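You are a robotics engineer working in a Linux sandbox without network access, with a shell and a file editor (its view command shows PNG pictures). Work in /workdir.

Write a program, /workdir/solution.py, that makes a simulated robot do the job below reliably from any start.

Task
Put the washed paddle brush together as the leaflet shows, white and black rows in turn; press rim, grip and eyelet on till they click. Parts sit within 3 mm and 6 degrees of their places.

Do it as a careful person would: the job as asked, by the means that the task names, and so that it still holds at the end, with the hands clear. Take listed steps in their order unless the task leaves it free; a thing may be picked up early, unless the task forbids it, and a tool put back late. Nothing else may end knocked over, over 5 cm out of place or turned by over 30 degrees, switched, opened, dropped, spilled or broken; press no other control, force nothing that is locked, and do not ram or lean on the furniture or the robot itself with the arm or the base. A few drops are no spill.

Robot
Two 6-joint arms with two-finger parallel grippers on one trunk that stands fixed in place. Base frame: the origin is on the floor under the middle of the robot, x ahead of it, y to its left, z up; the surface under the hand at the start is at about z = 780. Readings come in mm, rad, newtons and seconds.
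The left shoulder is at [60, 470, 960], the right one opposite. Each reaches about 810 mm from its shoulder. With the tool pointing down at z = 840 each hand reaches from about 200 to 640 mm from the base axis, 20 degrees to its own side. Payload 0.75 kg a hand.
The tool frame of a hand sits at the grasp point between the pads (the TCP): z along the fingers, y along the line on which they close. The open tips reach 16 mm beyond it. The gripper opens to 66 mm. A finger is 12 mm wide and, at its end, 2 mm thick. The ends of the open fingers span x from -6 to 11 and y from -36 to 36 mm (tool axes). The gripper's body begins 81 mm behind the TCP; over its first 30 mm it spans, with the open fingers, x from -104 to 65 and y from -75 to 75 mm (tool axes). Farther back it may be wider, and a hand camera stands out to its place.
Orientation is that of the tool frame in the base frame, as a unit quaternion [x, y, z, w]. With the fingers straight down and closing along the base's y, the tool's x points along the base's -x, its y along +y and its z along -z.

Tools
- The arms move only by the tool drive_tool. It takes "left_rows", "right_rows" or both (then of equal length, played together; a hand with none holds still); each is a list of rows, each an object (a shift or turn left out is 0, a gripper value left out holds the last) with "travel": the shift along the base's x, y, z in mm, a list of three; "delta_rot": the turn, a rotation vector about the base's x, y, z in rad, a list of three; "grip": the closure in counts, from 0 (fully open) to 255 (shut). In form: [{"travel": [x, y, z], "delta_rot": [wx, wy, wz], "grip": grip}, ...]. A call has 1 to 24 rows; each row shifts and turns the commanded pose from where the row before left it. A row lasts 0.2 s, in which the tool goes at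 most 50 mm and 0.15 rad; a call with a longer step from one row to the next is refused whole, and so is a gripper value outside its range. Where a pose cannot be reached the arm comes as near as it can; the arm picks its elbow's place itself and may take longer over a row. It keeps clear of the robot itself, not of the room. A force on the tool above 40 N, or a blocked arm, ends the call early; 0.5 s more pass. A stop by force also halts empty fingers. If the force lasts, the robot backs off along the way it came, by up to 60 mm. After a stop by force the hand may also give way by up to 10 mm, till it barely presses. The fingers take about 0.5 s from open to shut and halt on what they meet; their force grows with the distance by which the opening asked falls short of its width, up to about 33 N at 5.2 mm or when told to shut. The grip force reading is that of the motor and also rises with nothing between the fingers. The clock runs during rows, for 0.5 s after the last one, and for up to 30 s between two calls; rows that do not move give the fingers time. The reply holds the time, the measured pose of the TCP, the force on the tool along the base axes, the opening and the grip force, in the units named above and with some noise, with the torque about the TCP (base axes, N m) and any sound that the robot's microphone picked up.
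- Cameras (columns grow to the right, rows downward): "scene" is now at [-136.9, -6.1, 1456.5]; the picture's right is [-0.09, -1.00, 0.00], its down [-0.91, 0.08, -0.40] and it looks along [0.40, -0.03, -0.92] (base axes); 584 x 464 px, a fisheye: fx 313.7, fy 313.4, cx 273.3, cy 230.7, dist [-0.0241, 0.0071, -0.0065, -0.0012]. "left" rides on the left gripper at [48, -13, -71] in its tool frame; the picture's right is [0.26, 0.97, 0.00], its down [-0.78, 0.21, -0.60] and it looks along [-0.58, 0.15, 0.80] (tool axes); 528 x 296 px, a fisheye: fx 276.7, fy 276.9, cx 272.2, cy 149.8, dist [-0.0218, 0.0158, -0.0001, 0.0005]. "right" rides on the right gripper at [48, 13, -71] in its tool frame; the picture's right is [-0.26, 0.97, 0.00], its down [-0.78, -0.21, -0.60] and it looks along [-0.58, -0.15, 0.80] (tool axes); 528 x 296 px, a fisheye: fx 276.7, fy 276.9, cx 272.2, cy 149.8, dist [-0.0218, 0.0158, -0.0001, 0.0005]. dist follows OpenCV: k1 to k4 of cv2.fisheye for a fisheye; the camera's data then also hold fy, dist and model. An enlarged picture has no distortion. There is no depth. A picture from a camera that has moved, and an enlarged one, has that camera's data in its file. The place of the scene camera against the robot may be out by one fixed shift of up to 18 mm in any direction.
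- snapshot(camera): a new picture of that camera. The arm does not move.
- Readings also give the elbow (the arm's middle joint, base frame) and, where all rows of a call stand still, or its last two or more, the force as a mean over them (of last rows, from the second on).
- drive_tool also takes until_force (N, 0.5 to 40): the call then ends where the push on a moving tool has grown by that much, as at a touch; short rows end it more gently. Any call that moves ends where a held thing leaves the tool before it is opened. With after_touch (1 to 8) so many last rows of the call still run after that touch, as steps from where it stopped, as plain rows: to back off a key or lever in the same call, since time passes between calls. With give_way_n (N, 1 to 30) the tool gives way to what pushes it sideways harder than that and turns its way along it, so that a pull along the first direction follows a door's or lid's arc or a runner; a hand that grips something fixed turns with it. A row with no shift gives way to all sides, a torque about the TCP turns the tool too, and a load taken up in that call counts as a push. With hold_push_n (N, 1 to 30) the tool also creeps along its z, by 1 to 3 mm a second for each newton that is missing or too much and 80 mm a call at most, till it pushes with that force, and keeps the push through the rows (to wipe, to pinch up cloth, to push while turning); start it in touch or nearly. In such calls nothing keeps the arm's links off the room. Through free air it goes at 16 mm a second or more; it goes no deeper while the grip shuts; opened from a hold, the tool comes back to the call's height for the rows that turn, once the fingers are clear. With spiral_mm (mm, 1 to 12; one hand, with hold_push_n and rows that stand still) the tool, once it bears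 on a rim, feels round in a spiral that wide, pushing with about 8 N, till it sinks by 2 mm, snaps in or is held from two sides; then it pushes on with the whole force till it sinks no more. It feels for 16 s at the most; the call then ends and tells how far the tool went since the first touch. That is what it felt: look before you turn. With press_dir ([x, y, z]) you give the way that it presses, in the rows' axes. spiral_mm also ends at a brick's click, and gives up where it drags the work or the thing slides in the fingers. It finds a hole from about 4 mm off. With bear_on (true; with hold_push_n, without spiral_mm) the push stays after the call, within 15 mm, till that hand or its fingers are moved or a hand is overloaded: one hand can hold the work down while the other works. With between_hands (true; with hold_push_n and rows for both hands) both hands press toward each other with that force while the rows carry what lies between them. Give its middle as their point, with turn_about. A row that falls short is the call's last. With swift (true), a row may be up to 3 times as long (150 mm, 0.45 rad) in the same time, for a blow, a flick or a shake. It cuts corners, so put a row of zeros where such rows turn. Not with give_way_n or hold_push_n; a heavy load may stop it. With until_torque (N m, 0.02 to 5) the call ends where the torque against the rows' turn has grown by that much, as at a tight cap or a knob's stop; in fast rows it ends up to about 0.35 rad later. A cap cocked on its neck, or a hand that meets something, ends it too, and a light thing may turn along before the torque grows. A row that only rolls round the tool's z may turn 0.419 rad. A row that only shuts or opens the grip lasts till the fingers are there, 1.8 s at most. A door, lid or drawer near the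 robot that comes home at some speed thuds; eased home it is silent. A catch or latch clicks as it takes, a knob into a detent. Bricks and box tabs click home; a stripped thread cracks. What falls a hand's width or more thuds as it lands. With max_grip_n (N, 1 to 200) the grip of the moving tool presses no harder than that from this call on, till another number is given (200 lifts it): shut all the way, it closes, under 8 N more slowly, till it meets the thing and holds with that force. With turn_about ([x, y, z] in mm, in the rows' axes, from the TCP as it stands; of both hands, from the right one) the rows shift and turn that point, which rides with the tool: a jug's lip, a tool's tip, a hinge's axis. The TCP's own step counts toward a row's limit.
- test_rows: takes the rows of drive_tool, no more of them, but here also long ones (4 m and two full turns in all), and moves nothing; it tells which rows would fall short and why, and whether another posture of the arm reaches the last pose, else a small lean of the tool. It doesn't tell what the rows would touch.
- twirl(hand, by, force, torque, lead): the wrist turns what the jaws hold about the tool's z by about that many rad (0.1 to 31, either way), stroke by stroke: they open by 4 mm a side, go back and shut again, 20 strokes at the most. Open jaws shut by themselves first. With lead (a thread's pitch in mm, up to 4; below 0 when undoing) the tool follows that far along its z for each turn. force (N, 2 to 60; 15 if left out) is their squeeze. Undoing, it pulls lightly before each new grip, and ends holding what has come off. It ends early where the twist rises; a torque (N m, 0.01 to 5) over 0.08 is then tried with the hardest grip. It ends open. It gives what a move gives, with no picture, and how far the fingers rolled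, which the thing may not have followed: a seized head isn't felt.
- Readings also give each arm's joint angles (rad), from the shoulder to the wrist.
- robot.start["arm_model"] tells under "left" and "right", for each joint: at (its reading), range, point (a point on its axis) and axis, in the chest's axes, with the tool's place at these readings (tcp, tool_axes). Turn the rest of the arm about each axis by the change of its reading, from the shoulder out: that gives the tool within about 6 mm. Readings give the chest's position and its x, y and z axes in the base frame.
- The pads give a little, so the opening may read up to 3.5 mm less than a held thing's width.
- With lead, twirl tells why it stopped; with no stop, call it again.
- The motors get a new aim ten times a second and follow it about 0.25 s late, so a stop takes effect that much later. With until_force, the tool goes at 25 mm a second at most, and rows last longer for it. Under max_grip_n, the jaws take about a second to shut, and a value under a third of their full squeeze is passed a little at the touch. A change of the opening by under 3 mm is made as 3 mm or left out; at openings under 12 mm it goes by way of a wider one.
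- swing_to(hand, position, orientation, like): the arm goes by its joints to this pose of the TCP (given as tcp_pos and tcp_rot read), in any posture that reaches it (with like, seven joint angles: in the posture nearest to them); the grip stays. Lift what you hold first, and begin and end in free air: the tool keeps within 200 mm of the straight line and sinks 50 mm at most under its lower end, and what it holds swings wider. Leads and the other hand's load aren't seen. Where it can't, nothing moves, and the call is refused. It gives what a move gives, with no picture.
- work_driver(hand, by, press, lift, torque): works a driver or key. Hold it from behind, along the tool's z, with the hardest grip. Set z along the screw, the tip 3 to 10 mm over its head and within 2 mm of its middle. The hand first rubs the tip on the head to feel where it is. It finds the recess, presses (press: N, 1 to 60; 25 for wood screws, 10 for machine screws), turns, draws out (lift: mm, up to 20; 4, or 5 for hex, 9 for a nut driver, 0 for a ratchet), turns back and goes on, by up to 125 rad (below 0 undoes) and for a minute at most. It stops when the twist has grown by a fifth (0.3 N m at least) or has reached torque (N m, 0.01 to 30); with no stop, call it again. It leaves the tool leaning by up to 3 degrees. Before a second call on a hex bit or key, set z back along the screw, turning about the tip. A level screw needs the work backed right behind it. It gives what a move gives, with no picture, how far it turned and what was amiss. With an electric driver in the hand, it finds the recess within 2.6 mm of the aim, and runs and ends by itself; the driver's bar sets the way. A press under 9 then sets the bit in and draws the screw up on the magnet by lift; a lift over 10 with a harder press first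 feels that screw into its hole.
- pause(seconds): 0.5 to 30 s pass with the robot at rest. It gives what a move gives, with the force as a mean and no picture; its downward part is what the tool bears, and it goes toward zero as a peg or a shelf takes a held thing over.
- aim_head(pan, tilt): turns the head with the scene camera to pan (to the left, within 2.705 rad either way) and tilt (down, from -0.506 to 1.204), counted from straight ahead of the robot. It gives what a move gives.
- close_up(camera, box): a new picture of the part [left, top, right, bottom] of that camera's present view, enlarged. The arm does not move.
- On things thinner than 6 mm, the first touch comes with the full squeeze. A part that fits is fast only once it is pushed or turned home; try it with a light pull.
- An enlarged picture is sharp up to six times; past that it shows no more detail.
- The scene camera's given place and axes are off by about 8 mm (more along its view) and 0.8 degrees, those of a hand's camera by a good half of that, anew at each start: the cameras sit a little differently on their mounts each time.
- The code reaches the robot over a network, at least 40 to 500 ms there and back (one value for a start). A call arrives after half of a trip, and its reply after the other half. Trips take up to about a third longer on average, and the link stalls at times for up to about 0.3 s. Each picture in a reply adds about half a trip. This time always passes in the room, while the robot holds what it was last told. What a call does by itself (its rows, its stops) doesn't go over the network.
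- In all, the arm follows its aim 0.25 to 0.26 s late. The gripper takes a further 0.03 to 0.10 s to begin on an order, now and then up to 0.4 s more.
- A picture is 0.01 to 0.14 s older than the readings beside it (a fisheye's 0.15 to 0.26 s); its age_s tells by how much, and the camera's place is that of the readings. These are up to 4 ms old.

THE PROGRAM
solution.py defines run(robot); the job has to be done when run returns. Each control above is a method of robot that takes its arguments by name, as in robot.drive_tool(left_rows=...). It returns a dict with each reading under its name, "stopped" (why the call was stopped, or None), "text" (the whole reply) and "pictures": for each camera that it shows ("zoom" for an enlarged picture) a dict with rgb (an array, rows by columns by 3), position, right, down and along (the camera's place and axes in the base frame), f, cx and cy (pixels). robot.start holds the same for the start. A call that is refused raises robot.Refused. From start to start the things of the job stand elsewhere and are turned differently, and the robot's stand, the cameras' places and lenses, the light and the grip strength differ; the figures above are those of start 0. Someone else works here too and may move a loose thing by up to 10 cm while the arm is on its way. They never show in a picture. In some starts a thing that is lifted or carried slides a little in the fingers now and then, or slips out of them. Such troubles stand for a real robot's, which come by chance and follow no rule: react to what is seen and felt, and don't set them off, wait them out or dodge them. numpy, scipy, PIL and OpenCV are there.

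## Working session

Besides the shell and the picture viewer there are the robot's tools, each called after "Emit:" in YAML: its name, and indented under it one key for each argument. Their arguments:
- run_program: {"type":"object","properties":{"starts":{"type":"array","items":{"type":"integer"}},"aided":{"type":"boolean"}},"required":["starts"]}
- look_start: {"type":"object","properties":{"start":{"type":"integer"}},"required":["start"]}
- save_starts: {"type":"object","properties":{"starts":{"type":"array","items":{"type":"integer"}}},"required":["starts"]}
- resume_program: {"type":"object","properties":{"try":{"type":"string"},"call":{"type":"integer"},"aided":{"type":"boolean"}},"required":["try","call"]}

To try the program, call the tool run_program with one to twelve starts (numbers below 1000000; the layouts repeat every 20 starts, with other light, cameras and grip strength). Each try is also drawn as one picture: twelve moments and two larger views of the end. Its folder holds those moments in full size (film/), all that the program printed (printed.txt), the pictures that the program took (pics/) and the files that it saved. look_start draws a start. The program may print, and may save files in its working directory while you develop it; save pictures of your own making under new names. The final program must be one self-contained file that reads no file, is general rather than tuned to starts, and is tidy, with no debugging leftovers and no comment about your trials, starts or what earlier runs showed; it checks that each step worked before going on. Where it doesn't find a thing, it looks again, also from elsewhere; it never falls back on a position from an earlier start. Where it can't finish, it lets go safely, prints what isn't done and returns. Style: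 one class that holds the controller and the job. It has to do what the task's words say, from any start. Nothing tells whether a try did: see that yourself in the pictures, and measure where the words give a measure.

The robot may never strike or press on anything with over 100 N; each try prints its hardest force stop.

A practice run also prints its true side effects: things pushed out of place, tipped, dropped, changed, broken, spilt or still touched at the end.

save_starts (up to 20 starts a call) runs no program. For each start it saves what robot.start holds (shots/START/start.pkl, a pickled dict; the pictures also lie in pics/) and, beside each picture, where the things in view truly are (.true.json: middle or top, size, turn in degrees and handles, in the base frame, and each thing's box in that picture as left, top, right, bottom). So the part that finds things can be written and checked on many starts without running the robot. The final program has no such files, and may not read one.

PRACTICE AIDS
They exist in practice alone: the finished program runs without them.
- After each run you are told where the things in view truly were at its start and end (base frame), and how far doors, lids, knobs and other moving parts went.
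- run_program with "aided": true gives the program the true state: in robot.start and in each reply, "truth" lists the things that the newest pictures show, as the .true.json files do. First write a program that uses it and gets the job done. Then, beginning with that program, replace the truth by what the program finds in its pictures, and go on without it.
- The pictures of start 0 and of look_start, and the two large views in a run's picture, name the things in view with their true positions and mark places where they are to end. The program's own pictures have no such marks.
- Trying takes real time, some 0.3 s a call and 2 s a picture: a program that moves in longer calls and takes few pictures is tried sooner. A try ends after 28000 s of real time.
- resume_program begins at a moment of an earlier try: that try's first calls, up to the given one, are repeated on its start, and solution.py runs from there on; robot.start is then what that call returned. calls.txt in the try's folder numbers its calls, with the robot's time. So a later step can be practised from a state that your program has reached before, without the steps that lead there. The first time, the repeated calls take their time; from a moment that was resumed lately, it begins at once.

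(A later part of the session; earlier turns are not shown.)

```bash
cd /workdir; sed -n 1,420p src/g_job.py
```

```text
    # ------------------------------------------------------------ the view from the head

    def overview(self):
        """The whole table as one sharp picture, seen straight down from the scene camera."""
        self.park_both()
        self.call("aim_head", pan=0.0, tilt=0.8)
        lens = self.call("snapshot", camera="scene")["pictures"]["scene"]
        into = inv(camera_pose(lens))
        return mosaic([self.close_up("scene", lens, apply(into, grid((x, x + 350), (y, y + 380), TABLE)))
                       for x in (AREA[0], AREA[0] + 350) for y in AREA[1] + np.array([0, 380, 760])])

    def survey(self, things):
        """Finds things in the view from the head."""
        view, first = self.overview(), self.bare is None
        if first:
            self.bare = bare_table(view)
            self.leaflet = leaflet_pose(self.bare)
        top = cv2.convexHull(cv2.findNonZero(self.bare))
        leaflet = box(-4, 150, -LEAFLET_WIDTH / 2 - 15, LEAFLET_WIDTH / 2 + 15, 0, 265)
        leaflet[0, 2] = LEAFLET_SLOPE
        self.blinds = [moved(self.leaflet, [leaflet]),
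                       [box(0, AREA[0] + top[..., 1].min() - 15, -1000, 1000, TABLE, TABLE + 10)]]
        for thing in things:
            found = candidates(view, thing.shape, np.r_[AREA + np.divide(AREA_SIZE, 2), TABLE], AREA_SIZE[1] / 2,
                               moved(inv(view.pose), np.vstack(self.blinds + self.clutter(thing))), 25)
            thing.pose = max(found, key=lambda option: option[0] - self.unlikeliness(thing, option[1]))[1]
            on_board = thing in self.parts and inset(footprint(self.board), thing) > 0
            level = LEVELS[-1] if inset(top, thing) < -12 else BOARD * on_board
            self.move_thing(thing, on_level(thing, view.pose[:3, 3], level))
            thing.seen_by, thing.surveyed = None, True
        if first:
            self.map_table(top)

    def unlikeliness(self, thing, pose):
        """A thing is not where the hands have looked in vain, and a row is not far from where it was lost."""
        distances = [norm(apply(pose, thing.shape.corners.mean(0)) - place) for place in thing.absent]
        if thing in self.rows:
            return 0.1 * np.less(distances[1:], 30).sum() + max(distances[0] - 80, 0) / 700
        return 0.3 * np.less(distances, 45).sum()

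    def map_table(self, top):
        """Counts the places of the things that will be taken away as bare table."""
        for thing in self.things:
            if thing not in (self.rack, self.board):
                cv2.fillConvexPoly(self.bare, footprint(thing, 8), 1)
        self.bare &= cv2.fillConvexPoly(np.zeros_like(self.bare), top, 1)

    # ------------------------------------------------------------ planning

    def free_spots(self, thing, rest, count):
        """Up to so many poses on the bare table with room for a thing and for the fingers, and their costs."""
        yaws = range(0, thing.shape.period or 1 if rest[2, 2] > 0.9 else 360, 15)
        turned = np.array([frame(yaw=yaw) @ rest for yaw in yaws])
        room = self.bare.copy()
        for other in self.things:
            if other is not thing and not other.host:
                cv2.fillConvexPoly(room, footprint(other), 0)
        room = cv2.distanceTransform(room, cv2.DIST_L2, 5)
        cells = 16 * np.argwhere(room[::16, ::16] > 25)
        places = np.c_[AREA + cells, np.full(len(cells), TABLE)]
        spots = np.tile(turned, (len(places), 1, 1))
        spots[:, :3, 3] += np.repeat(places, len(turned), 0)
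        rim = thing.shape.edges[:, :3][::len(thing.shape.edges) // 60]
        cells = rim @ spots[:, :2, :3].transpose(0, 2, 1) + spots[:, None, :2, 3] - AREA
        clear = sample(room, cells[..., ::-1], cv2.BORDER_CONSTANT).min(1)
        keep = np.random.default_rng(0).permutation(np.flatnonzero(clear > 20))[:count]
        return spots[keep], 2 * np.exp(-(clear[keep] - 20) / 8)

    def reach_costs(self, poses):
        return np.array([self.reach_cost(arm, poses) for arm in self.arms])

    def table_costs(self, thing, count=2000):
        """Free spots, and the cost of holding a thing there by arm, spot and grasp."""
        grasps, all_spots, all_costs = thing.grasps, [], []
        for rest in thing.shape.rests[:2]:
            spots, tightness = self.free_spots(thing, rest, count)
            holding = grasps.costs + crowding(rest @ grasps.poses, grasps.widths, [], 0) + (rest[2, 2] < 0.9)
            costs, usable = np.full((2, len(spots), len(holding)), np.inf), np.isfinite(holding)
            costs[..., usable] = (holding[usable] + tightness[:, None]
                                  + self.reach_costs(spots[:, None] @ grasps.poses[usable]))
            all_spots.append(spots)
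            all_costs.append(costs)
        return np.concatenate(all_spots), np.concatenate(all_costs, 1)

    def seat_costs(self, part, body_poses):
        """The cost of setting a part in, by arm, pose of the body, seat and grasp."""
        brush = SimpleNamespace(shape=self.body.shape, pose=np.eye(4))
        costs = np.full((2, len(body_poses), len(part.seats), len(part.grasps.costs)), np.inf)
        for index, seat in enumerate(part.seats):
            poses = seat @ part.grasps.poses
            holding = part.grasps.costs + crowding(raised(poses, 0.3 * part.depth), part.grasps.widths, [brush], 0)
            if part in (self.cushion, self.grip):
                holding = holding + (poses[:, 0, 0] < 0)
            usable = np.isfinite(holding)
            costs[:, :, index, usable] = holding[usable] + self.reach_costs(body_poses[:, None] @ poses[usable])
        return costs

    def grasp_options(self, thing):
        """The tool's poses in a thing's frame by cant and grasp, and by arm the cost of taking it so from where it is."""
        (options, costs), floor = canted(thing.grasps), min(TABLE, corners_of(thing)[:, 2].min())
        poses, obstacles = thing.pose @ options[:1 if thing.host else None], self.neighbours(thing, 120)
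        leans = np.degrees(np.arccos(-poses[..., 2, 2].clip(-1, 1)))
        costs = (costs[:len(poses)] + [crowding(row, thing.grasps.widths, obstacles, floor) for row in poses]
                 + (leans / 40) ** 2 + np.where(leans < 55, thing.shunned, np.inf))
        return options, costs + self.reach_costs(poses)

    def grasp_costs(self, thing):
        return self.grasp_options(thing)[1].min(1)

    def supply(self, thing):
        """By arm and grasp, the least cost of getting a thing into the hand."""
        costs = self.grasp_costs(thing)
        if thing.host:
            return costs
        there = self.table_costs(thing)[1]
        return ferried(ferried(costs, there)[0], there)[0]

    def plan(self, thing, goal_costs, change_cost):
        """The cost of getting a thing to a goal that costs so much by arm and grasp, and the first move.

        A move is an arm, a grasp, and the spot where the thing is set down to be taken anew, if any.
        It costs more to bring in an arm that is parked.
        """
        taking, onward = self.grasp_costs(thing), goal_costs
        taking += [[change_cost * arm.parked] for arm in self.arms]
        if (taking + goal_costs).min() > MOVE_COST + 2 and not thing.host:
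            spots, there = self.table_costs(thing)
            onward, by_spot = ferried(ferried(goal_costs, there)[0], there)
        side, index = np.unravel_index((taking + onward).argmin(), taking.shape)
        direct = goal_costs[side, index] <= onward[side, index]
        spot = None if direct else spots[(by_spot + there[side, :, index]).argmin()]
        return (taking + onward).min(), (self.arms[side], index, spot)

    def work_spot(self, parts):
        """Where the body lies best for these parts, the first of which can't wait. None if it may stay."""
        spots, there = self.table_costs(self.body, 12000)
        moving = MOVE_COST * (1 + 2 * len(self.fitted)) + (self.supply(self.body)[:, None] + there).min((0, 2))
        keep = np.argsort(moving)[:min(np.isfinite(moving).sum(), 4000)]
        spots, total = np.concatenate([[self.body.pose], spots[keep]]), np.r_[0, moving[keep]]
        for part in parts:
            costs = (self.supply(part)[:, None, None] + self.seat_costs(part, spots)).min((0, 2, 3))
            total += np.minimum(costs, 1000 if part is parts[0] else 25)
            keep = np.argsort(total)[:1500 if len(part.seats) < 4 else 1]
            spots, total = spots[keep], total[keep]
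        return None if np.allclose(spots[0], self.body.pose) else spots[0]

    # ------------------------------------------------------------ picking up and setting down

    def take(self, thing, goal_costs, target=None):
        """Picks a thing up for a goal, ferrying it first if need be. Gives the arm, or None if there is no way.

        The target is looked at beforehand, while the hand is empty.
        """
        guide, looks = thing.host or thing, 0
        for _ in range(14):
            cost, (arm, index, spot) = self.plan(thing, goal_costs(), 0.5 * looks ** 2)
            looks += 1
            if cost > 40:
                if thing.host or thing.seen_by:
                    return None
                self.sight(self.nearest_arm(thing), guide, levelled(thing.pose) @ tool_pose(0, 0, 0, 10))
            elif target and spot is None and target.seen_by is not arm:
                self.sight(arm, target, target.pose @ tool_pose(0, 0, 0, 10))
            elif guide.seen_by is not arm:
                self.sight(arm, guide, thing.pose @ thing.grasps.poses[index])
            else:
                self.pick(arm, thing, index)
                if spot is None:
                    return arm
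                self.put(arm, spot)
                looks = 0
        raise RuntimeError(f"no grasp for the {thing.name} was found")

    def pick(self, arm, thing, index):
        guide, width, (options, costs) = thing.host or thing, thing.grasps.widths[index], self.grasp_options(thing)
        grasp = options[costs[self.arms.index(arm), :, index].argmin(), index]
        above = max(corners_of(thing)[:, 2].max() - apply(thing.pose @ grasp, TIP)[2], 0) + 7
        view = self.approach(arm, guide, inv(guide.pose) @ thing.pose @ grasp, above + 22, opening_for(width))
        if thing.host and not self.stands(arm, view, thing):
            thing.host = thing.seen_by = None
            raise RuntimeError(f"{thing.name} is not in the rack")
        similar = norm(thing.grasps.poses[:, :3, 1] - grasp[:3, 1], axis=1) < 0.3
        growth = 1 + 0.4 * similar + 1.1 * (np.arange(len(similar)) == index)
        thing.shunned = np.minimum((thing.shunned + 1) * growth - 1, 20)

        # The fingers feel for the ground under a row that lies on its side.
        hover = 3.5 if thing in self.rows and tilt_of(thing.pose) > 60 else 0
        self.travel(arm, raised(thing.pose @ grasp, above), stride=15)
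        self.arrive(arm, raised(thing.pose @ grasp, hover + 0.5))
        for _ in range(3):
            self.settle(arm, raised(thing.pose @ grasp, hover), TIP, MEDIUM * [1, 1, 1 + hover, 1, 1, 1], tries=5)
            self.look(arm, guide, NEAR)
            miss = pose_error(raised(thing.pose @ grasp, hover) @ frame(*TIP), self.pose(arm) @ frame(*TIP))
            miss = norm(miss[:3] / [1, 1, 1 + hover])
            if miss < 1.6:
                break
        if miss > 3:
            guide.seen_by = None
            raise RuntimeError(f"the fingers do not get down to the {thing.name}")
        if hover:
            self.sink(arm, apply(thing.pose @ grasp, TIP)[2] - 4, TIP)

        tips = thing.grasps.poses[index] @ frame(*TIP)
        miss = offset(thing.pose @ tips, self.pose(arm) @ frame(*TIP))
        self.set_gap(arm, 0)
        if not width - 5 < self.gap(arm) < width + 2:
            self.set_gap(arm, opening_for(width))
            guide.seen_by = None
            raise RuntimeError(f"the fingers did not close on the {thing.name}")
        arm.in_hand = arm.anchor = frame(*TIP) @ inv(nudge(tips, miss * [1, 0, 1, 0, 1, 0]))
        arm.held, arm.held_match, arm.index, arm.width = thing, None, index, width
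        arm.origin = thing.seat if thing.host else None
        thing.host, thing.absent, thing.shunned = None, [], thing.shunned * 0.5
        self.rise(arm, 42)
        self.check_held(arm)

    def let_go(self, arm):
        thing = arm.held
        thing.pose, thing.level, arm.held = self.pose(arm) @ arm.in_hand, None, None
        self.set_gap(arm, opening_for(arm.width))
        self.rise(arm, 30)

    def put(self, arm, spot):
        """Sets what the hand holds down on the table."""
        self.go_to(arm, self.within_reach(arm, spot @ inv(arm.in_hand), (spot @ inv(arm.in_hand))[2, 3] + 30))
        self.check_held(arm)
        goal = spot @ inv(arm.in_hand)
        self.arrive(arm, raised(goal, 7))
        height = apply(goal, TIP)[2]
        for depth in (2, 6, 10):
            self.sink(arm, height - depth, TIP)
            if apply(self.pose(arm), TIP)[2] > height - depth + 2:
                break
        arm.held.seen_by = None
        self.let_go(arm)

    def put_away(self, arm):
        """Tries once to return a row to the rack; sets anything else down on a good spot close by."""
        thing, seat, arm.origin = arm.held, arm.origin, None
        if seat is not None:
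            return self.insert(arm, self.rack, seat)
        spots, costs = self.table_costs(thing)
        remoteness = 0.3 * self.reach_costs(frame(z=10) @ spots @ DOWN).min(0).clip(max=10)
        distance = norm(spots[:, :3, 3] - thing.pose[:3, 3], axis=1)
        self.put(arm, spots[np.argmin(costs[self.arms.index(arm), :, arm.index] + remoteness + distance / 200)])

    def feel_depth(self, arm, early):
        """A part that lands early hangs that much lower in the fingers, along the camera's line of sight."""
        if 1 < early < 7:
            sight = arm.in_hand[:3, 3] - arm.mount[:3, 3]
            shift = frame(*sight * min(early, 3) / -(self.pose(arm)[2, :3] @ sight))
            arm.anchor, arm.in_hand = shift @ arm.in_hand, shift @ arm.in_hand

    def insert(self, arm, host, seat):
        """Sets what the hand holds into a seat of the body or the rack, and lets go of it there."""
        part = arm.held

        def goal(height):
            return raised(host.pose @ seat, height) @ inv(arm.in_hand)

        if host.seen_by is not arm:
            self.sight(arm, host, goal(0))
        self.approach(arm, host, seat @ inv(arm.in_hand), 30)
        self.travel(arm, goal(part.depth + 12), stride=8)
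        rest, shift, self.clicked = CLICK_TRAVEL if part.presses else 0, np.zeros(2), False
        for attempt in range(10):
            dither = RANDOM.normal(0, 0.12 * min(attempt, 5), 2)
            self.look(arm, host, LOOSE if attempt else NEAR)
            self.arrive(arm, goal(part.depth + 6.5))
            for slack in (3, part.slack):
                self.settle(arm, frame(*shift + dither) @ goal(part.depth - 0.5), arm.in_hand[:3, 3],
                            FINE * [slack, slack, 1, 1, 1, slack], 5.5)
                if slack > part.slack:
                    self.look(arm, host, TIGHT)
            self.sink(arm, (host.pose @ seat)[2, 3] + rest - 2, arm.in_hand[:3, 3])
            if not self.clicked:
                self.look(arm, host, LOOSE)
            allowed = rest + (0.55 + 0.03 * attempt) * (part.depth - rest)
            if self.clicked or standing_out(part, host.pose @ seat) < allowed:
                part.host, part.seat, part.seen_by = host, seat, arm
                return self.let_go(arm)
            self.feel_depth(arm, clearance(part, host.pose @ seat) - part.depth)
            shift = np.clip(shift - 0.3 * ((part.pose - host.pose @ seat)[:2, 3] - dither), -1, 1)
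            self.rise(arm, part.depth + 12 - offset(host.pose @ seat, part.pose)[2])
        raise RuntimeError(f"the {part.name} does not go in")

    # ------------------------------------------------------------ the job

    def nearest_arm(self, thing):
        return min(self.arms, key=lambda arm: norm(middle_of(thing) - arm.shoulder))

    def look_over(self, arm, thing, height):
        """A picture of all of a thing."""
        tool = levelled(thing.pose) @ tool_pose(90, 0, 0, 25)
        if thing.seen_by is not arm:
            self.sight(arm, thing, tool)
        self.go_to(arm, self.vantage(arm, thing, tool, height, 10), 66)
        return self.look(arm, thing, LOOSE)

    def stands(self, arm, view, row):
        """Whether a row of the right colour is where it is thought to be, as far as a picture shows the place."""
        fit = self.fit(arm, view, row, np.array([1.0, 1.0, 0.5, 0.03, 0.03, 0.03]))
        return fit.share < 0.2 or fit.match > 0.52 and fit.tint > -0.6

    def sort_rows(self):
        """Tells the white rows in the rack from the black ones, and deals them out from its ends inwards."""
        arm = self.nearest_arm(self.rack)
        view = self.look_over(arm, self.rack, 105)
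        screens = self.screens(arm, view, self.rack)

        def lightness(x):
            pose = inv(view.pose) @ self.rack.pose @ frame(x, 0, 11, 90)
            return np.subtract(*(tint(view, pose, self.rows[0].shape.inside, one, screens) for one in ("light", "dark")))

        slots = sorted(RACK_SLOTS, key=lightness, reverse=True)
        whites = sum(row.shape.colour == "light" for row in self.rows)
        for row, x in zip(self.rows, sorted(slots[:whites], key=abs)[::-1] + sorted(slots[whites:], key=abs)):
            row.host, row.seat = self.rack, frame(x, 0, 11, 90)
        self.move_thing(self.rack, self.rack.pose)
        return lightness(slots[whites - 1]) > lightness(slots[whites]) + 0.4

    def count_as_fitted(self, parts):
        self.fitted, self.body.shape = parts, body_shape()
        for part in parts:
            self.body.shape = joined(self.body.shape, part.shape, part.seat, part not in self.rows)

    def gapes(self, arm, view, seat):
        """Whether a row's slot shows the red of the cushion."""
        slot = inv(view.pose) @ self.body.pose @ seat
        return tint(view, slot, grid(range(-20, 21), (0,), 6.2), "red", self.screens(arm, view), -1) > -0.6

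    def check_rows(self):
        """Makes sure that all slots are filled; a row that has left its slot is fitted again."""
        arm = self.nearest_arm(self.body)
        view = self.look_over(arm, self.body, 62)
        lost = [row for row in self.rows if self.gapes(arm, view, row.seat)]
        for row in lost:
            row.pose, row.host, row.seen_by = self.body.pose @ row.seat, None, None
        self.count_as_fitted([part for part in self.fitted if part not in lost])
        self.parts[:0] = lost
        return True

    def is_seated(self, arm, view, part):
        """Whether a picture shows a part in its seat, or ready to be pressed home there."""
        prior = raised(self.body.pose @ part.seat, CLICK_TRAVEL if part.presses else 0)
        fit = self.fit(arm, view, part, np.array([1.2, 1.2, 1.0, 0.03, 0.03, 0.02]), prior)
        if fit.match < 0.45 or norm(offset(prior, fit.pose)[:2]) > 2.2 * part.slack:
            return False
        part.pose = fit.pose
        return standing_out(part, prior) < 0.6 * part.depth and not (
            part in self.rows and self.gapes(arm, view, part.seat))

    def inspect(self, arm, part):
        """Whether a part that has been let go is in its seat. In doubt it is looked at from another side."""
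        if self.body.seen_by is arm and self.is_seated(arm, self.look(arm, self.body, LOOSE), part):
            return True
        self.body.seen_by = None
        return self.is_seated(arm, self.look_over(arm, self.body, 62), part)

    def press_home(self, arm, part):
        """Presses on a part with the fingertips, harder each time, till it clicks."""
        poses = self.body.pose @ part.seat @ part.presses.poses
        turned = norm(poses[:, :3, 0] - self.pose(arm)[:3, 0], axis=1)
        index = np.argmin(part.presses.costs + self.reach_cost(arm, poses) + turned
                          + crowding(poses, part.presses.widths, [self.body], TABLE))

        def goal(height):
            return raised(self.body.pose @ part.seat @ part.presses.poses[index], CLICK_TRAVEL + height)

        self.travel(arm, goal(28), stride=20, gap=part.presses.widths[index])
        self.look(arm, self.body, NEAR)
        self.arrive(arm, goal(6))
        self.settle(arm, goal(0), TIP, MEDIUM * [0.8, 0.8, 2.5, 1, 1, 2], 5)
        self.sink(arm, apply(goal(-3), TIP)[2], TIP)
        for force in (14, 20, 26, 31):
            if not self.clicked:
                self.press(arm, force, TIP)
        self.relax(arm)
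        self.rise(arm, 30)

    def secure(self, arm, part):
        """Checks a part that has been set in, and presses it home if it is one that clicks. True once it is home."""
        for _ in range(3 if part.presses else 0):
            if self.clicked or not self.inspect(arm, part):
                break
            self.press_home(arm, part)
        return self.clicked if part.presses else self.inspect(arm, part)

    def clear_body(self, spared=None):
        """Takes away one part that lies on the body or against it. False if there is none."""
        if self.body.seen_by is None:
            self.sight(self.nearest_arm(self.body), self.body, self.body.pose @ tool_pose(90, 0, 0, 10))
        for part in self.parts:
            if part is not spared and not part.host and overlaps(part, self.body):
                costs = self.table_costs(part)[1].min(1, initial=np.inf)
                arm = self.take(part, lambda: costs)
                if arm:
                    self.put_away(arm)
                    return True
        return False

    def arrange(self):
        """One try at getting the body to where the arms can best work on it. True once it lies there."""
        spot, grasps = self.work_spot(self.parts), self.body.grasps
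        if spot is None:
            return True
        if self.clear_body():
            return False
        arm = self.take(self.body, lambda: grasps.costs + crowding(grasps.poses, grasps.widths, [], 0)
                        + self.reach_costs(spot @ grasps.poses))
        if arm is None:
            raise RuntimeError("the body cannot be moved")
        self.put(arm, spot)
        return True

    def fit_part(self, part):
        """One try at putting a part into the brush. True once it is in."""
        def goal_costs():
            return self.seat_costs(part, self.body.pose[None])[:, 0]
```

```bash
cd /workdir; sed -n 420,520p src/g_job.py; cat dev/lay.py; cat dev/ed.py; cat dev/lg.sh
```

```text
            return self.seat_costs(part, self.body.pose[None])[:, 0]

        if part.host is not self.body:
            if self.clear_body(part):
                return False
            arm = self.take(part, lambda: goal_costs().min(1), self.body)
            if arm is None:
                part.seen_by = None
                self.arrange()
                return False
            if part in (self.cushion, self.grip) and (part.grasps.poses[arm.index] @ arm.in_hand)[2, 3] > 2.6:
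                raise RuntimeError(f"the {part.name} sits too deep in the fingers")
            self.insert(arm, self.body, part.seats[goal_costs()[self.arms.index(arm), :, arm.index].argmin()])
        if not self.secure(part.seen_by, part):
            part.host = part.seen_by = None
            raise RuntimeError(f"the {part.name} is not in its place")
        self.count_as_fitted([*self.fitted, self.parts.pop(0)])
        return True

    def free_hands(self):
        """Takes the hands up from their work, and puts away what they hold."""
        for arm in self.arms:
            arm.lead[:] = 0
            if arm.parked or arm.aim is None:
                continue
            if arm.held and not self.holding(arm):
                arm.held.pose = levelled(self.pose(arm) @ arm.in_hand)
                arm.held.seen_by, arm.held = None, None
            self.relax(arm)
            if self.pose(arm)[2, 3] < TABLE + CRUISE - 20:
                self.rise(arm, 25)
            if arm.held:
                self.put_away(arm)

    def recover(self):
        """Gets ready for a new try after a trouble, and looks from the head for what is missing."""
        self.free_hands()
        if self.missing:
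            thing, self.missing = self.missing, None
            thing.absent.append(middle_of(thing))
            self.survey([thing])

    def persist(self, step, tries):
        """Repeats a step till it says that it is done, recovering from what goes wrong."""
        trouble = None
        for _ in range(tries):
            try:
                if trouble:
                    self.recover()
                trouble = None
                if step():
                    return
            except self.troubles as new:
                trouble = new
                self.note(new)
        raise trouble or RuntimeError("no way to go on was found")

    def note(self, trouble):
        print(f"{self.reply['time_s']:.0f} s: {trouble}")

    def park_both(self):
        for arm in self.arms:
            self.park(arm)

    def withdraw(self):
        self.missing = None
        self.free_hands()
        self.park_both()
        return True

    def assemble(self):
        self.park_both()
        for arm in self.arms:
            self.persist(lambda: self.find_fingers(arm), 3)
        self.survey([self.board, self.rack, self.body, self.cushion, self.rim, self.grip, self.eyelet])
        for arm in self.arms:
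            self.persist(lambda: self.calibrate(arm), 4)
        self.persist(self.sort_rows, 4)
        self.persist(self.arrange, 8)
        checks = 3
        while self.parts:
            self.persist(lambda: self.fit_part(self.parts[0]), 12)
            if self.fitted == [self.cushion]:
                self.persist(self.arrange, 8)
            if checks and self.parts and self.parts[0] is self.rim:
                checks -= 1
                self.persist(self.check_rows, 4)

    def work(self):
        try:
            self.assemble()
        except self.troubles as trouble:
            print(f"Giving up: {trouble}. Not fitted: {', '.join(part.name for part in self.parts)}.")
        else:
            print("The brush is put together; rim, grip and eyelet have clicked home.")
        try:
            self.persist(self.withdraw, 4)
        except self.troubles as trouble:
            print(f"The hands could not be taken clear: {trouble}.")

class Lay(Dbg):
    laid=False
    def call(s,c,**k):
        s.ntrouble=min(s.ntrouble,6) if s.ncall<800 else s.ntrouble
        return super().call(c,**k)
    def fit_part(s,part):
        if s.fitted and not s.laid:
            s.laid=True;R=np.random.default_rng(int(abs(s.robot.start['left_tcp_pos'][0])*10))
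            s.parts=[s.rows[0],s.rows[4],s.rim,s.grip,s.eyelet]+[s.rows[k] for k in (1,2,3,5,6)]
            for row in s.parts[1::-1]:
                spots,costs=s.table_costs(row);up=spots[:,2,2]>.9
                arm=s.take(row,lambda:costs[:,up].min(1)+np.where(np.arange(costs.shape[2])%10==6,0,20));mid=(middle_of(s.rack)+middle_of(s.body))/2
                c=costs[s.arms.index(arm),:,arm.index]+norm(spots[:,:2,3]-mid[:2],axis=1)/60+R.random(len(spots))+100*~up
                spot=spots[c.argmin()]
                if row is s.rows[0]:
                    seat=arm.origin
                    if R.random()<.5:spot=s.rack.pose@frame(seat[0,3]*.97,3,16,90+R.normal(0,8))
                    else:s.sight(arm,s.body,s.body.pose@tool_pose(0,0,0,10));spot=s.body.pose@frame(-15,0,14,90+R.choice([-25,25]))
                    spot=min((spot,spot@frame(yaw=180)),key=lambda p:s.reach_cost(arm,(p@inv(arm.in_hand))[None])[0])
                spot=min((raised(spot,1.5)@frame(roll=r) for r in (-38,38)),key=lambda p:s.reach_cost(arm,(p@inv(arm.in_hand))[None])[0]+(p@inv(arm.in_hand))[2,2]*10)
                s.put(arm,spot);row.pose=frame(*R.normal(0,12,2))@levelled(row.pose);row.seen_by=None
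            s.say('LAID');return False
        if part is s.rim:raise SystemError('enough')
        return super().fit_part(part)
Dbg=Lay

def sub(path,*pairs):
    path='/workdir/'+path;s=open(path).read()
    for a,b in zip(pairs[::2],pairs[1::2]):
        assert s.count(a)==1,(path,a,s.count(a))
        s=s.replace(a,b)
    open(path,'w').write(s)
def cut(path,start,end,new):
    path='/workdir/'+path;s=open(path).read();assert s.count(start)==1,(start,s.count(start));i=s.index(start);j=s.index(end,i) if end else len(s)
    open(path,'w').write(s[:i]+new+s[j:])
#!/bin/bash
# lg.sh run start from_time to_time [exclude]
awk -v a=$3 -v b=$4 '$1>=a && $1<=b' /workdir/runs/$(printf %03d $1)_start$2/log.txt | grep -v "${5:-check\|<gene}" | sed 's/  */ /g;s/\[ /[/g;s/0\. /0 /g;s/-0 /0 /g' | cut -c1-120
```

```bash
cd /workdir; cat src/e_parts.py; sed -n 1,40p src/a_geom.py
```

```text
# ---------------------------------------------------------------- how the parts are held and where they go

DOWN = frame(pitch=180)
ENDS, ALL_ROUND = (0, 180), range(0, 360, 30)
LEANS = range(-45, 46, 10)
MOVE_COST = 3.0
CLICK_TRAVEL = 1.3

# The underside of the gripper's body: its rail, the bracket behind it and the camera in front.
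HAND = np.vstack([grid((-28, 28), range(-75, 76, 25), -81), grid(range(-104, -30, 19), (-28, 0, 28), -81),
                  grid((40, 64), (-24, 0, 24), -63)])

# The corners of the whole hand, from the fingertips to the wrist.
BULK = np.vstack([grid((4,), (-30, 30), 16), grid((-28, 28), (-75, 75), -81), grid((-104,), (-28, 28), -81),
                  grid((64,), (-24, 24), -63), grid((-42, 42), (-42, 42), -200)])


def tool_pose(yaw, back, height, lean, lift=4.0):
    """The tool with its tips at a height over the origin, set back towards its camera, and leaning away from it.

    Leaning tips are raised by up to lift; with no lift given, their lowest corners are what is placed.
    """
    point, lift = (TIP - [5 * np.sign(lean), 0, 0], 0) if lift is None else (TIP, lift * abs(np.sin(np.radians(lean))))
    return frame(yaw=yaw) @ frame(-back, 0, height + lift) @ DOWN @ frame(pitch=lean) @ frame(*-point)


def grasp_rows(places, yaws, height, ideal_lean=5, lift=4.0, rest=np.eye(4)):
    """Tool poses in the frame of a part that lies in a rest, with their widths and costs.

    A place is x, set-back, width and cost.
    """
    return [(inv(rest) @ frame(x) @ tool_pose(yaw, back, height, lean, lift), width,
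             cost + ((lean - ideal_lean) / (30 if lean > ideal_lean else 22)) ** 2)
            for x, back, width, cost in places for yaw in yaws for lean in LEANS]


def make_table(rows):
    poses, widths, costs = map(np.array, zip(*rows))
    return SimpleNamespace(poses=poses, widths=widths, costs=costs)


def make_thing(name, shape, grasps=None, home=None, yaws=ENDS, depth=0.0, presses=None, slack=1.0, sure=0.62):
    """A thing on the table. It goes home in the brush's frame at any of the yaws, entering depth above that.

    sure is the match of its edges that a good fit reaches.
    """
    return SimpleNamespace(
        name=name, shape=shape, grasps=grasps and make_table(grasps), presses=presses and make_table(presses),
        seats=None if home is None else np.array([home @ frame(yaw=yaw) for yaw in yaws]), depth=depth, slack=slack,
        sure=sure, pose=None, level=None, host=None, seat=None, seen_by=None, surveyed=False, absent=[],
        shunned=np.zeros(len(grasps or ())))


def make_body():
    places = [(-72, 0, 23, 0), (-25, 0, 58, 1), (30, 0, 58, 3), (-120, 0, 27, 3), (-155, 0, 27, 5)]
    return make_thing("body", body_shape(), grasp_rows(places, ENDS, 2))


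def make_row(slot):
    shape, by_pins = row_shape(slot % 2 == 0), [(0, 0, 34, 0)]
    grasps = grasp_rows(by_pins, (90, -90), 12.5, 12) + grasp_rows(by_pins, (90, -90), 0.5, 0, None, shape.rests[1])
    return make_thing(f"row {slot + 1}", shape, grasps, frame(SLOTS[slot], 0, 7.5, 90), depth=6.5, slack=1.6,
                      sure=0.52)


def make_parts():
    """The parts in the leaflet's order."""
    cushion = make_thing("cushion", cushion_shape(), grasp_rows([(0, 15, 50, 0), (0, 35, 50, 2)], ENDS, 5),
                         frame(z=4), depth=3)
    rim = make_thing("rim", rim_shape(), grasp_rows([(0, 10, 58, 0), (0, 30, 58, 2)], ENDS, 3), frame(z=7), depth=7,
                     presses=grasp_rows([(0, 0, 45, 0), (0, 18, 45, 3)], ENDS, 10, 0, None))
    grip = make_thing("grip", grip_shape(), grasp_rows([(0, 0, 15, 0), (0, 20, 15, 1.5)], ENDS, 6),
                      frame(GROOVE_X, 0, 6.7), depth=4.3,
                      presses=grasp_rows([(0, 0, 0, 0), (0, 12, 0, 3)], ALL_ROUND, 11.7, 0, None))
    shape = eyelet_shape()
    grasps = (grasp_rows([(0, 0, 17.5, 0)], ALL_ROUND, 10.3, 10, 1)
              + grasp_rows([(5, 0, 17.5, 0)], ENDS, 6, 0, 1, shape.rests[1]))
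    eyelet = make_thing("eyelet", shape, grasps, frame(HOLE_X, 0, 1), ALL_ROUND, depth=10, sure=0.52,
                        presses=grasp_rows([(0, 0, 10, 0)], ALL_ROUND, 15.5, 0, None))
    return [cushion, *map(make_row, (0, 2, 4, 6, 1, 3, 5)), rim, grip, eyelet]


def opening_for(width):
    return np.minimum(width + np.where(width < 30, 16, 13), 66)


def corners_of(thing):
    return apply(thing.pose, thing.shape.corners)


def middle_of(thing):
    return corners_of(thing).mean(0)


def radius_of(thing):
    return norm(thing.shape.corners[:, :2] - thing.shape.corners[:, :2].mean(0), axis=1).max()


def footprint(thing, grow=0.0):
    """A thing's outline in the cells of the table's map."""
    corners = thing.shape.corners + grow * np.sign(thing.shape.corners - thing.shape.corners.mean(0))
    return cv2.convexHull((apply(thing.pose, corners)[:, :2] - AREA)[:, ::-1].astype(np.int32))


def inset(outline, thing):
    """How far inside an outline on the table's map the middle of a thing is."""
    return cv2.pointPolygonTest(outline, (middle_of(thing)[:2] - AREA)[::-1].tolist(), True)


def on_level(thing, eye, level):
    """The pose of a thing that is shifted along a line of sight till it rests at a level over the table."""
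    sight = eye - middle_of(thing)
    return frame(*sight * (TABLE + level - corners_of(thing)[:, 2].min()) / sight[2]) @ thing.pose


def canted(grasps):
    """Each grasp upright and canted to either side, with the cost of that: a loose part turns with the pads."""
    shares = np.array([0, -0.5, 0.5, -1, 1])
    angles = shares[:, None] * np.arcsin(7 / opening_for(grasps.widths))
    cants = np.array([[compose((0, 0, -2 * abs(share)), spin(0, angle)) for angle in row]
                      for share, row in zip(shares, angles)])
    return grasps.poses @ frame(*TIP) @ cants @ frame(*-TIP), 3 * np.abs(shares)[:, None]


def distance_to(thing, points):
    """How far points are from a thing, up to 10 mm."""
    local, distance = apply(inv(thing.pose), points), np.full(points.shape[:-1], 10.0)
    near = ((local > thing.shape.corners.min(0) - 10) & (local < thing.shape.corners.max(0) + [10, 10, 30])).all(-1)
    solids = thing.shape.solids
    distance[near] = (solids[..., :3] @ local[near].T + solids[..., 3:]).max(1).min(0).clip(max=10)
    return distance


def standing_out(part, seat):
    """How far the highest corner of a part's foot is above a seat."""
    return apply(inv(seat) @ part.pose, part.shape.corners[::2] * [0.9, 0.9, 1])[:, 2].max()


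def clearance(part, seat):
    """How far the lowest corner of a part's foot is above a seat."""
    return apply(inv(seat) @ part.pose, part.shape.corners[::2] * [0.9, 0.9, 1])[:, 2].min()


def overlaps(thing, other):
    """Whether a thing lies on another, or against it."""
    points = apply(thing.pose, thing.shape.edges[:, :3])
    points[:, 2] = other.pose[2, 3] + 3
    return distance_to(other, points).min() < 2.5


def ferried(costs, there):
    """Costs by arm and grasp if a thing may be set down and taken anew, given those of holding it at each spot."""
    by_spot = (costs[:, None] + there).min((0, 2)) + MOVE_COST
    return np.minimum(costs, (by_spot[:, None] + there).min(1, initial=np.inf)), by_spot


def crowding(poses, widths, obstacles, floor):
    """The cost of having the hand at poses, shut to widths and opened from them, among obstacles on a floor."""
    def placed(points):
        return points @ poses[:, :3, :3].transpose(0, 2, 1) + poses[:, None, :3, 3]

    up, across, outer, side, wide = (values.ravel() for values in np.meshgrid(
        [0, 4, 9, 15, 24, 36], np.linspace(0, 1, 5), [0, 1], [-1, 1], [False, True]))
    gaps = np.where(wide, opening_for(widths)[:, None], widths[:, None])
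    fingers = placed(np.stack(np.broadcast_arrays(
        across * (9.9 + 0.548 * up) - 1 - 0.37 * up,
        side * (gaps / 2 + 0.098 * up + outer * (1.7 + 0.351 * up)), 16 - up), -1))
    hand = placed(HAND)
    room = np.minimum(fingers[..., 2].min(1) - floor + 2, hand[..., 2].min(1) - floor - 8)
    for thing in obstacles:
        room = np.minimum(room, np.minimum(distance_to(thing, fingers).min(1), 2 * distance_to(thing, hand).min(1) - 12))
    cost = 6 * np.exp(-room.clip(min=-3) / 1.5) + 0.05 * (48 + floor - hand[..., 2].min(1)).clip(min=0)
    return np.where(room > -3, cost, np.inf)
from itertools import product
from types import SimpleNamespace

import cv2
import numpy as np
from scipy.optimize import least_squares
from scipy.spatial.transform import Rotation

inv = np.linalg.inv
norm = np.linalg.norm
RANDOM = np.random.default_rng(0)
TABLE = 780.0
TIP = np.array([3.9, 0.0, 16.0])  # the middle of the fingers' ends in the tool's frame


# ---------------------------------------------------------------- frames

def frame(x=0.0, y=0.0, z=0.0, yaw=0.0, pitch=0.0, roll=0.0):
    """A 4 x 4 pose from a place in mm and angles in degrees."""
    pose = np.eye(4)
    pose[:3, :3] = Rotation.from_euler("ZYX", [yaw, pitch, roll], degrees=True).as_matrix()
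    pose[:3, 3] = x, y, z
    return pose


def compose(place, axes):
    pose = np.eye(4)
    pose[:3, :3], pose[:3, 3] = axes, place
    return pose


def apply(pose, points):
    return np.asarray(points, float) @ pose[:3, :3].T + pose[:3, 3]


def turn(vector):
    return Rotation.from_rotvec(vector).as_matrix()


def rotvec(axes):
```

```bash
cd /workdir; cat src/c_see.py; free -m
```

```text
# ---------------------------------------------------------------- pictures

def camera_pose(picture):
    axes = np.stack([picture["right"], picture["down"], picture["along"]], 1)
    return compose(picture["position"], Rotation.from_matrix(axes).as_matrix())


def fisheye_pixels(lens, points):
    """Where points given in the camera's axes fall in its plain picture."""
    radius = np.maximum(norm(points[:, :2], axis=1), 1e-9)
    angle = np.arctan2(radius, points[:, 2])
    bent = angle * np.polyval([*lens["dist"][::-1], 1], angle ** 2)
    return [lens["cx"], lens["cy"]] + points[:, :2] * (bent / radius)[:, None] * [lens["f"], lens["fy"]]


def in_picture(lens, points, border):
    where = fisheye_pixels(lens, points)
    return ((where > border) & (where < np.array(lens["rgb"].shape[1::-1]) - border)).all(1)


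def greys(rgb):
    """The colour casts of some of a picture's bright and nearly neutral places, which are mostly the table."""
    log = np.log(cv2.resize(rgb.astype(np.float32), (24, 18), interpolation=cv2.INTER_AREA).reshape(-1, 3) + 10)
    return (log - log[:, 1:2])[(np.ptp(log, axis=1) < 0.22) & (log.min(1) > np.percentile(log.max(1), 90) - 0.4)]


def make_view(picture, cast):
    """An enlarged picture, evenly exposed, freed of its colour cast and smoothed, with its camera's data."""
    rgb = (picture["rgb"] * np.exp(-cast)).astype(np.float32)
    rgb *= 200 / max(np.percentile(rgb.max(2), 90), 20)
    return SimpleNamespace(
        rgb=picture["rgb"], f=picture["f"], centre=np.array([picture["cx"], picture["cy"]]),
        pose=camera_pose(picture), smooth=cv2.GaussianBlur(rgb, (0, 0), 0.8) + 25, size=np.array(rgb.shape[1::-1]))


def colour_score(smooth, colour):
    """From -1 to 1: how well the pixels match one of the parts' colours."""
    if " or " in colour:
        return np.maximum(*(colour_score(smooth, one) for one in colour.split(" or ")))
    log = np.log(smooth)
    red, green, blue = np.moveaxis(log, -1, 0)
    if colour == "purple":
        score = np.minimum(blue - green - 0.16, 2 * (red - green - 0.04)) / 0.06
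    elif colour == "red":
        score = (red - green - 0.35) / 0.12
    elif colour == "teal":
        score = (green - red - 0.17) / 0.08
    elif colour == "wood":
        score = np.minimum(red - blue - 0.25, 0.33 - red + green) / 0.08
    elif colour == "ivory":
        score = np.minimum(np.minimum(red - blue - 0.025, 0.15 - np.ptp(log, axis=-1)) / 0.04, (blue - 4.7) / 0.2)
    elif colour == "light":
        score = np.minimum((log.min(-1) - 4.7) / 0.25, (0.17 - np.ptp(log, axis=-1)) / 0.06)
    else:
        score = np.minimum((4.6 - log.max(-1)) / 0.2, (0.2 - np.ptp(log, axis=-1)) / 0.06)
    return np.clip(score, -1, 1)


def pixels(view, points):
    """Where points given in the camera's axes fall in the picture."""
    return view.centre + view.f * points[..., :2] / np.maximum(points[..., 2:], 1)


def sample(image, where, border=cv2.BORDER_REPLICATE):
    return cv2.remap(image, where.astype(np.float32), None, cv2.INTER_LINEAR, borderMode=border)


def best_step(score, spread):
    """Cross-entropy search for the step with the highest score."""
    best, root = np.zeros((1, len(spread))), np.diag(spread)
    for count in (1200, 600, 400, 400, 400, 400, 400, 400):
        centres = best[RANDOM.integers(len(best), size=count)]
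        steps = np.vstack([best, centres + RANDOM.standard_normal((count, len(spread))) @ root.T])
        best = steps[np.argsort(-score(steps))[:30]]
        root = np.linalg.cholesky(0.5 * np.cov(best.T) + 0.05 * root @ root.T)
    return best[0]


def surroundings(shape, eye):
    """The points round a shape at which an eye in its frame does not see it."""
    behind = shape.around + (0 if shape.period else 30) * unit(shape.around - eye)
    return shape.around[~hidden(behind, eye, moved(np.eye(4), shape.solids, 1.0))]


def fit_colour(view, shape, pose, spread, screens):
    """A rough pose in the camera's axes: the part's colour inside its outline, and not around it."""
    score = colour_score(view.smooth[::2, ::2], shape.colour)
    rows, columns = np.mgrid[:score.shape[0]:3, :score.shape[1]:3]
    rays = np.c_[(2 * np.c_[columns.ravel(), rows.ravel()] - view.centre) / view.f, np.ones(rows.size)]
    distance = max(pose[2, 3], 50)
    covered = hidden(rays * distance * 1.2, np.zeros(3), screens).reshape(rows.shape)
    score[cv2.resize(covered.astype(np.uint8), score.shape[::-1]) > 0] = 0
    score = cv2.GaussianBlur(score, (0, 0), view.f / distance * 0.4)
    prior = pose
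    for scale in (1.0, 0.3):
        around = surroundings(shape, inv(pose)[:3, 3])
        points = np.vstack([shape.inside, around])
        weights = np.r_[np.full(len(shape.inside), 1 / len(shape.inside)), np.full(len(around), -1 / len(around))]
        base = offset(prior, pose)

        def value(steps):
            local = points @ turn(steps[:, 3:]).transpose(0, 2, 1) + steps[:, None, :3]
            seen = sample(score, pixels(view, apply(pose, local)) / 2, cv2.BORDER_CONSTANT)
            return seen @ weights - 0.006 * (((steps + base) / spread) ** 2).sum(1)

        step = best_step(value, spread * scale)
        pose = nudge(pose, step)
    return pose


def edge_profiles(view, shape, pose, screens, reach, stride):
    """For the edge samples in sight: edge strength across them, and their shift for a step of the pose."""
    eye = inv(pose)[:3, 3]
    points, tangents = np.hsplit(facing(shape, eye)[:, :6], 2)
    seen = apply(pose, points)
    where = pixels(view, seen)
    keep = ((where > 4) & (where < view.size - 5)).all(1) & ~hidden(seen, np.zeros(3), screens)
    keep &= ~hidden(points, eye, moved(np.eye(4), shape.opaque, -0.1))
    if keep.sum() < 8:
        return None
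    points, seen, where = points[keep], seen[keep], where[keep]
    along = unit(pixels(view, seen + 0.1 * tangents[keep] @ pose[:3, :3].T) - where)
    across = along[:, ::-1] * [1, -1]
    shifts = np.arange(-reach - 2, reach + 3) * stride
    spots = where[:, None] + across[:, None] * shifts[:, None]
    levels = sum(sample(view.smooth, spots + k * along[:, None]) for k in (-3, -1.5, 0, 1.5, 3)) / 5

    def change(values):
        return values[:, 4:] - values[:, :-4] if stride <= 0.5 else values[:, 3:-1] - values[:, 1:-3]

    colour = colour_score(levels, shape.colour)
    strength = norm(change(levels) / levels.mean(1, keepdims=True), axis=2)
    if shape.colour == "ivory":
        strength += 0.12 * np.abs(change(colour))
    slope = view.f / seen[:, 2:] * np.c_[across, -(across * seen[:, :2]).sum(1) / seen[:, 2]] @ pose[:3, :3]
    outward = np.cross(tangents[keep], [0, 0, 1])
    brink, border = shape.edges[keep, 6:].T
    sign = border * np.sign((slope * outward).sum(1))
    weight = np.minimum(3 / (norm(where[:, None] - where, axis=2) < 1.2 * view.f / norm(eye)).sum(1), 1)
    return SimpleNamespace(
        where=where, strength=strength, fading=np.maximum((colour[:, :-4] - colour[:, 4:]) * sign[:, None], 0) / 2,
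        weight=weight / weight.sum(), trust=weight * (1 - 0.7 * brink * (((eye - points) * outward).sum(1) > 0)),
        jacobian=np.c_[slope, np.cross(points, slope)])


def nearest_edges(profile, stride, width):
    """For each sample the shift in pixels to the likeliest edge, and that edge's weight."""
    strength = profile.strength
    left, middle, right = strength[:, :-2], strength[:, 1:-1], strength[:, 2:]
    shifts = (np.arange(middle.shape[1]) - middle.shape[1] // 2) * stride
    weight = middle ** 2 / (middle ** 2 + 0.06 ** 2) * ((middle >= left) & (middle >= right))
    pick = np.argmax(weight * middle ** 0.3 * np.exp(-0.5 * (shifts / width) ** 2), 1)
    a, b, c, weight = (values[np.arange(len(pick)), pick] for values in (left, middle, right, weight))
    return shifts[pick] + np.clip(0.5 * (a - c) / np.minimum(a - 2 * b + c, -1e-6), -0.5, 0.5) * stride, weight


def fit_edges(view, shape, pose, prior, spread, screens, doubt):
    """Lays the shape's edges on the picture's, from a pose that is right to within doubt (mm)."""
    per_mm = view.f / norm(pose[:3, 3])
    extent = np.abs(shape.edges[:, :3]).max()
    while doubt * per_mm > 2.0:
        stride = max(1.0, doubt * per_mm / 6)
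        reach = int(3 * doubt * per_mm / stride) + 2
        profile = edge_profiles(view, shape, pose, screens, reach, stride)
        if profile is None:
            break
        table = profile.strength / (profile.strength + 0.12) + 1.5 * profile.fading
        table = cv2.GaussianBlur(table, (0, 1), doubt * per_mm / stride / 7) - table.mean(1, keepdims=True)
        base, rows = offset(prior, pose), np.arange(len(table))

        def value(steps):
            column = np.rint(steps @ profile.jacobian.T / stride + reach).astype(int).clip(0, 2 * reach)
            return table[rows, column] @ profile.weight - 0.002 * (((steps + base) / spread) ** 2).sum(1)

        step = best_step(value, np.minimum(spread, doubt * np.r_[1, 1, 1.5, np.full(3, 1.5 / extent)]))
        pose = nudge(pose, step)
        doubt /= 2.5
    match = count = 0
    for width in (3.0, 2.5, 2.0, 1.5, 1.2, 1.0):
        profile = edge_profiles(view, shape, pose, screens, 14, 0.5)
        if profile is None:
            break
        shift, weight = nearest_edges(profile, 0.5, width)
        base, step = offset(prior, pose), np.zeros(6)
        for _ in range(4):
            rest = shift - profile.jacobian @ step
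            weighted = profile.jacobian.T * (0.4 * weight * profile.trust / (1 + (rest / (0.6 * width)) ** 2) ** 2)
            step = np.linalg.solve(weighted @ profile.jacobian + np.diag(spread ** -2.0),
                                   weighted @ shift - base / spread ** 2)
        pose = nudge(pose, step)
        match, count = np.average(weight * np.exp(-0.5 * (rest / 1.2) ** 2), weights=profile.trust), len(rest)
    return SimpleNamespace(pose=pose, match=match, share=count / len(shape.edges))


def locate(view, shape, prior, spread, screens):
    """The best fit of a shape near a prior pose, both in the camera's axes."""
    doubt = spread[:2].max()
    fits = [fit_edges(view, shape, prior, prior, spread, screens, 0.5)]
    for attempt in range(4):
        if doubt < 2.5 or shape.around is None:
            start, rest = prior, doubt * (1 + attempt / 2)
        else:
            start, rest = fit_colour(view, shape, prior, spread, screens), 1.2 + 0.4 * attempt
        fits.append(fit_edges(view, shape, start, prior, spread, screens, rest))
        fits.sort(key=lambda fit: -fit.match)
        if fits[1].match > fits[0].match - 0.03 and (attempt or fits[0].match > 0.7):
            break
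    return fits[0]


def tint(view, pose, points, colour, screens, unseen=-0.5):
    """From -1 to 1: how well a colour shows at the points of a frame that is given in the camera's axes."""
    points = apply(pose, points)
    where = pixels(view, points)
    seen = ((where > 1) & (where < view.size - 2)).all(1) & ~hidden(points, np.zeros(3), screens)
    return colour_score(sample(view.smooth, where[None]), colour)[0, seen].mean() if seen.any() else unseen


def top_view(view, image, centre, reach, step, screens=()):
    """The picture laid onto a level square, its rows along x and its columns along y, and which part it covers."""
    steps = np.arange(-reach, reach + step / 2, step)
    points = apply(inv(view.pose), np.stack(np.broadcast_arrays(steps[:, None], steps, 0.0), 2) + centre)
    where, coarse = pixels(view, points), points[::3, ::3]
    covered = hidden(coarse.reshape(-1, 3), np.zeros(3), screens).reshape(coarse.shape[:2])
    seen = ((where > 1) & (where < view.size - 2)).all(2) & (cv2.resize(covered.astype("f4"), where.shape[:2]) == 0)
    blur = 0.4 * step * view.f / norm(centre - view.pose[:3, 3])
    return sample(cv2.GaussianBlur(image, (0, 0), blur), where), seen


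def edge_field(image, step):
    """The strength of edges from 0 to 1, times the cosine and the sine of twice their direction."""
    dx, dy = np.gradient(np.log(image), step, axis=(0, 1))
    energy = (dx * dx + dy * dy).sum(2, keepdims=True)
    return np.stack([(dx * dx - dy * dy).sum(2), (2 * dx * dy).sum(2)], 2) / (energy + 0.06 ** 2)


def stencil(shape, pose, sight, half, step):
    """How a shape at the origin shows in a top view's edge field and colour score, when seen along sight."""
    def flat(points):
        return (points - points[:, 2:] * sight / sight[2])[:, :2] / step

    def stamp(points, values, channel):
        rows, columns = (np.rint(flat(apply(pose, points))).astype(int) + half).clip(0, 2 * half).T
        np.add.at(image, (rows, columns, channel), values / len(points))

    image = np.zeros((2 * half + 1, 2 * half + 1, 3), np.float32)
    eye = apply(inv(pose), -sight)
    edges = facing(shape, eye)
    edges = edges[~hidden(edges[:, :3], eye, moved(np.eye(4), shape.opaque, -0.1))]
    tx, ty = unit(flat(edges[:, 3:6] @ pose[:3, :3].T)).T
    stamp(edges[:, :3], ty * ty - tx * tx, 0)
    stamp(edges[:, :3], -2 * tx * ty, 1)
    stamp(shape.inside, 0.15 if shape.around is None else 0.5, 2)
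    if shape.around is not None:
        stamp(surroundings(shape, eye), -0.5, 2)
    return image


def candidates(view, shape, centre, reach, screens, count):
    """Where a shape may lie on the level of a point, within reach of it: scores and poses, the best first.

    So many are given for each way in which the shape can rest.
    """
    middle = shape.corners.mean(0)
    radius = norm(shape.corners - middle, axis=1).max()
    step = np.clip(radius / 28, 0.7, 2.5)
    half, lift = int((radius + 12) / step), np.array([0, 0, 6.0])
    image, seen = top_view(view, view.smooth, centre + lift, (half + round(reach / step)) * step, step, screens)
    field = np.dstack([edge_field(image, step), colour_score(image, shape.colour) + 1]) * seen[..., None]
    field, found = cv2.GaussianBlur(field.astype("f4"), (0, 0), 0.8), []
    for rest in shape.rests:
        period = 360 if abs(rest[2, 2]) < 0.9 else shape.period
        yaws = np.arange(0, period, np.degrees(3 * step / radius)) if period else [0]
        poses = [frame(yaw=yaw) @ frame(*-apply(rest, middle)[:2]) @ rest for yaw in yaws]
        best, which = -1, 0
        for index, pose in enumerate(poses):
            template = stencil(shape, frame(*-lift) @ pose, centre - view.pose[:3, 3], half, step)
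            score = cv2.matchTemplate(field, template, cv2.TM_CCORR)
            best, which = np.maximum(best, score), np.where(score > best, index, which)
        for _ in range(count):
            row, column = np.unravel_index(best.argmax(), best.shape)
            shift = (np.array([row, column]) - len(best) // 2) * step
            found.append((best[row, column], frame(*centre + np.r_[shift, 0]) @ poses[which[row, column]]))
            cv2.circle(best, (int(column), int(row)), int(10 / step), -1, -1)
    return sorted(found, key=lambda option: -option[0])


def like(shape, pose, other):
    """Of the poses that look like this one, the nearest to another."""
    if abs(pose[2, 2]) < (0.5 if shape.period else 0.9):
        return pose
    options = [pose @ frame(yaw=yaw) for yaw in range(0, 360, shape.period or 5)]
    return max(options, key=lambda option: np.sum(option[:3, :3] * other[:3, :3]))


def meeting(eyes, points):
    """Where two lines of sight come closest, and how far apart they pass there."""
    rays = unit(np.subtract(points, eyes))
    lengths = np.linalg.lstsq(np.c_[rays[0], -rays[1]], eyes[1] - eyes[0], rcond=None)[0]
    nearest = eyes + lengths[:, None] * rays
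    return nearest.mean(0), norm(nearest[0] - nearest[1])


AREA, AREA_SIZE = np.array([140.0, -600.0]), (700, 1140)
LEAFLET_WIDTH, LEAFLET_SLOPE = 420.0, 0.4


def mosaic(views):
    """Joins enlarged pictures from one place into one that looks straight down on the whole area."""
    pose, scale = compose(views[0].pose[:3, 3], [[0, 1, 0], [1, 0, 0], [0, 0, -1]]), 1.5
    points = np.stack(np.broadcast_arrays(AREA[0] + np.arange(0, AREA_SIZE[0], 1 / scale)[:, None],
                                          AREA[1] + np.arange(0, AREA_SIZE[1], 1 / scale), TABLE), 2)
    total, weights = 0, 1e-6
    for view in views:
        where = pixels(view, apply(inv(view.pose), points))
        weight = np.minimum(where, view.size - 1 - where).min(2, keepdims=True).clip(0, 40) ** 2
        total, weights = total + weight * sample(view.rgb.astype("f4"), where), weights + weight
    cy, cx = (pose[:2, 3] - AREA) * scale
    picture = {"rgb": total / weights, "f": scale * (pose[2, 3] - TABLE), "cx": cx, "cy": cy,
               "position": pose[:3, 3], "right": pose[:3, 0], "down": pose[:3, 1], "along": pose[:3, 2]}
    return make_view(picture, np.median(greys(picture["rgb"]), 0))


def bare_table(view):
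    """A map of the area in cells of 1 mm: the table is the largest patch in it that has no sharp edge."""
    image = cv2.GaussianBlur(cv2.resize(view.smooth, AREA_SIZE[::-1], interpolation=cv2.INTER_AREA), (0, 0), 0.8)
    plain = cv2.erode((np.hypot(*np.gradient(np.log(image), axis=(0, 1))).max(2) < 0.02).astype(np.uint8), None)
    labels = cv2.connectedComponents(plain, connectivity=4)[1]
    table = labels == np.bincount(labels[100:500, 300:][plain[100:500, 300:] > 0]).argmax()
    return cv2.morphologyEx(table.astype(np.uint8), cv2.MORPH_CLOSE, np.ones((7, 7)))


def leaflet_pose(bare):
    """The middle of the leaflet's foot, which is the longest straight stretch of the bare table's far end."""
    far = AREA_SIZE[0] - bare[::-1].argmax(0)
    ys = np.flatnonzero(far < AREA_SIZE[0] - 3)
    lines = [ys[np.abs(far[ys] - far[y] - slope * (ys - y)) < 3] for y in ys[::10] for slope in np.arange(-35, 36) / 100]
    foot = max(lines, key=len, default=[])
    if len(foot) < 160:
        return frame(x=AREA[0] + AREA_SIZE[0])
    (slope, start), left = np.polyfit(foot, far[foot], 1), foot[np.abs(foot - np.median(foot)) < 260].max()
    end = frame(*AREA + [start + slope * left, left], TABLE, -np.degrees(np.arctan(slope)))
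    return end @ frame(y=4 - LEAFLET_WIDTH / 2)
               total        used        free      shared  buff/cache   available
Mem:            3984         263        3787          13         116        3721
Swap:              0           0           0
```

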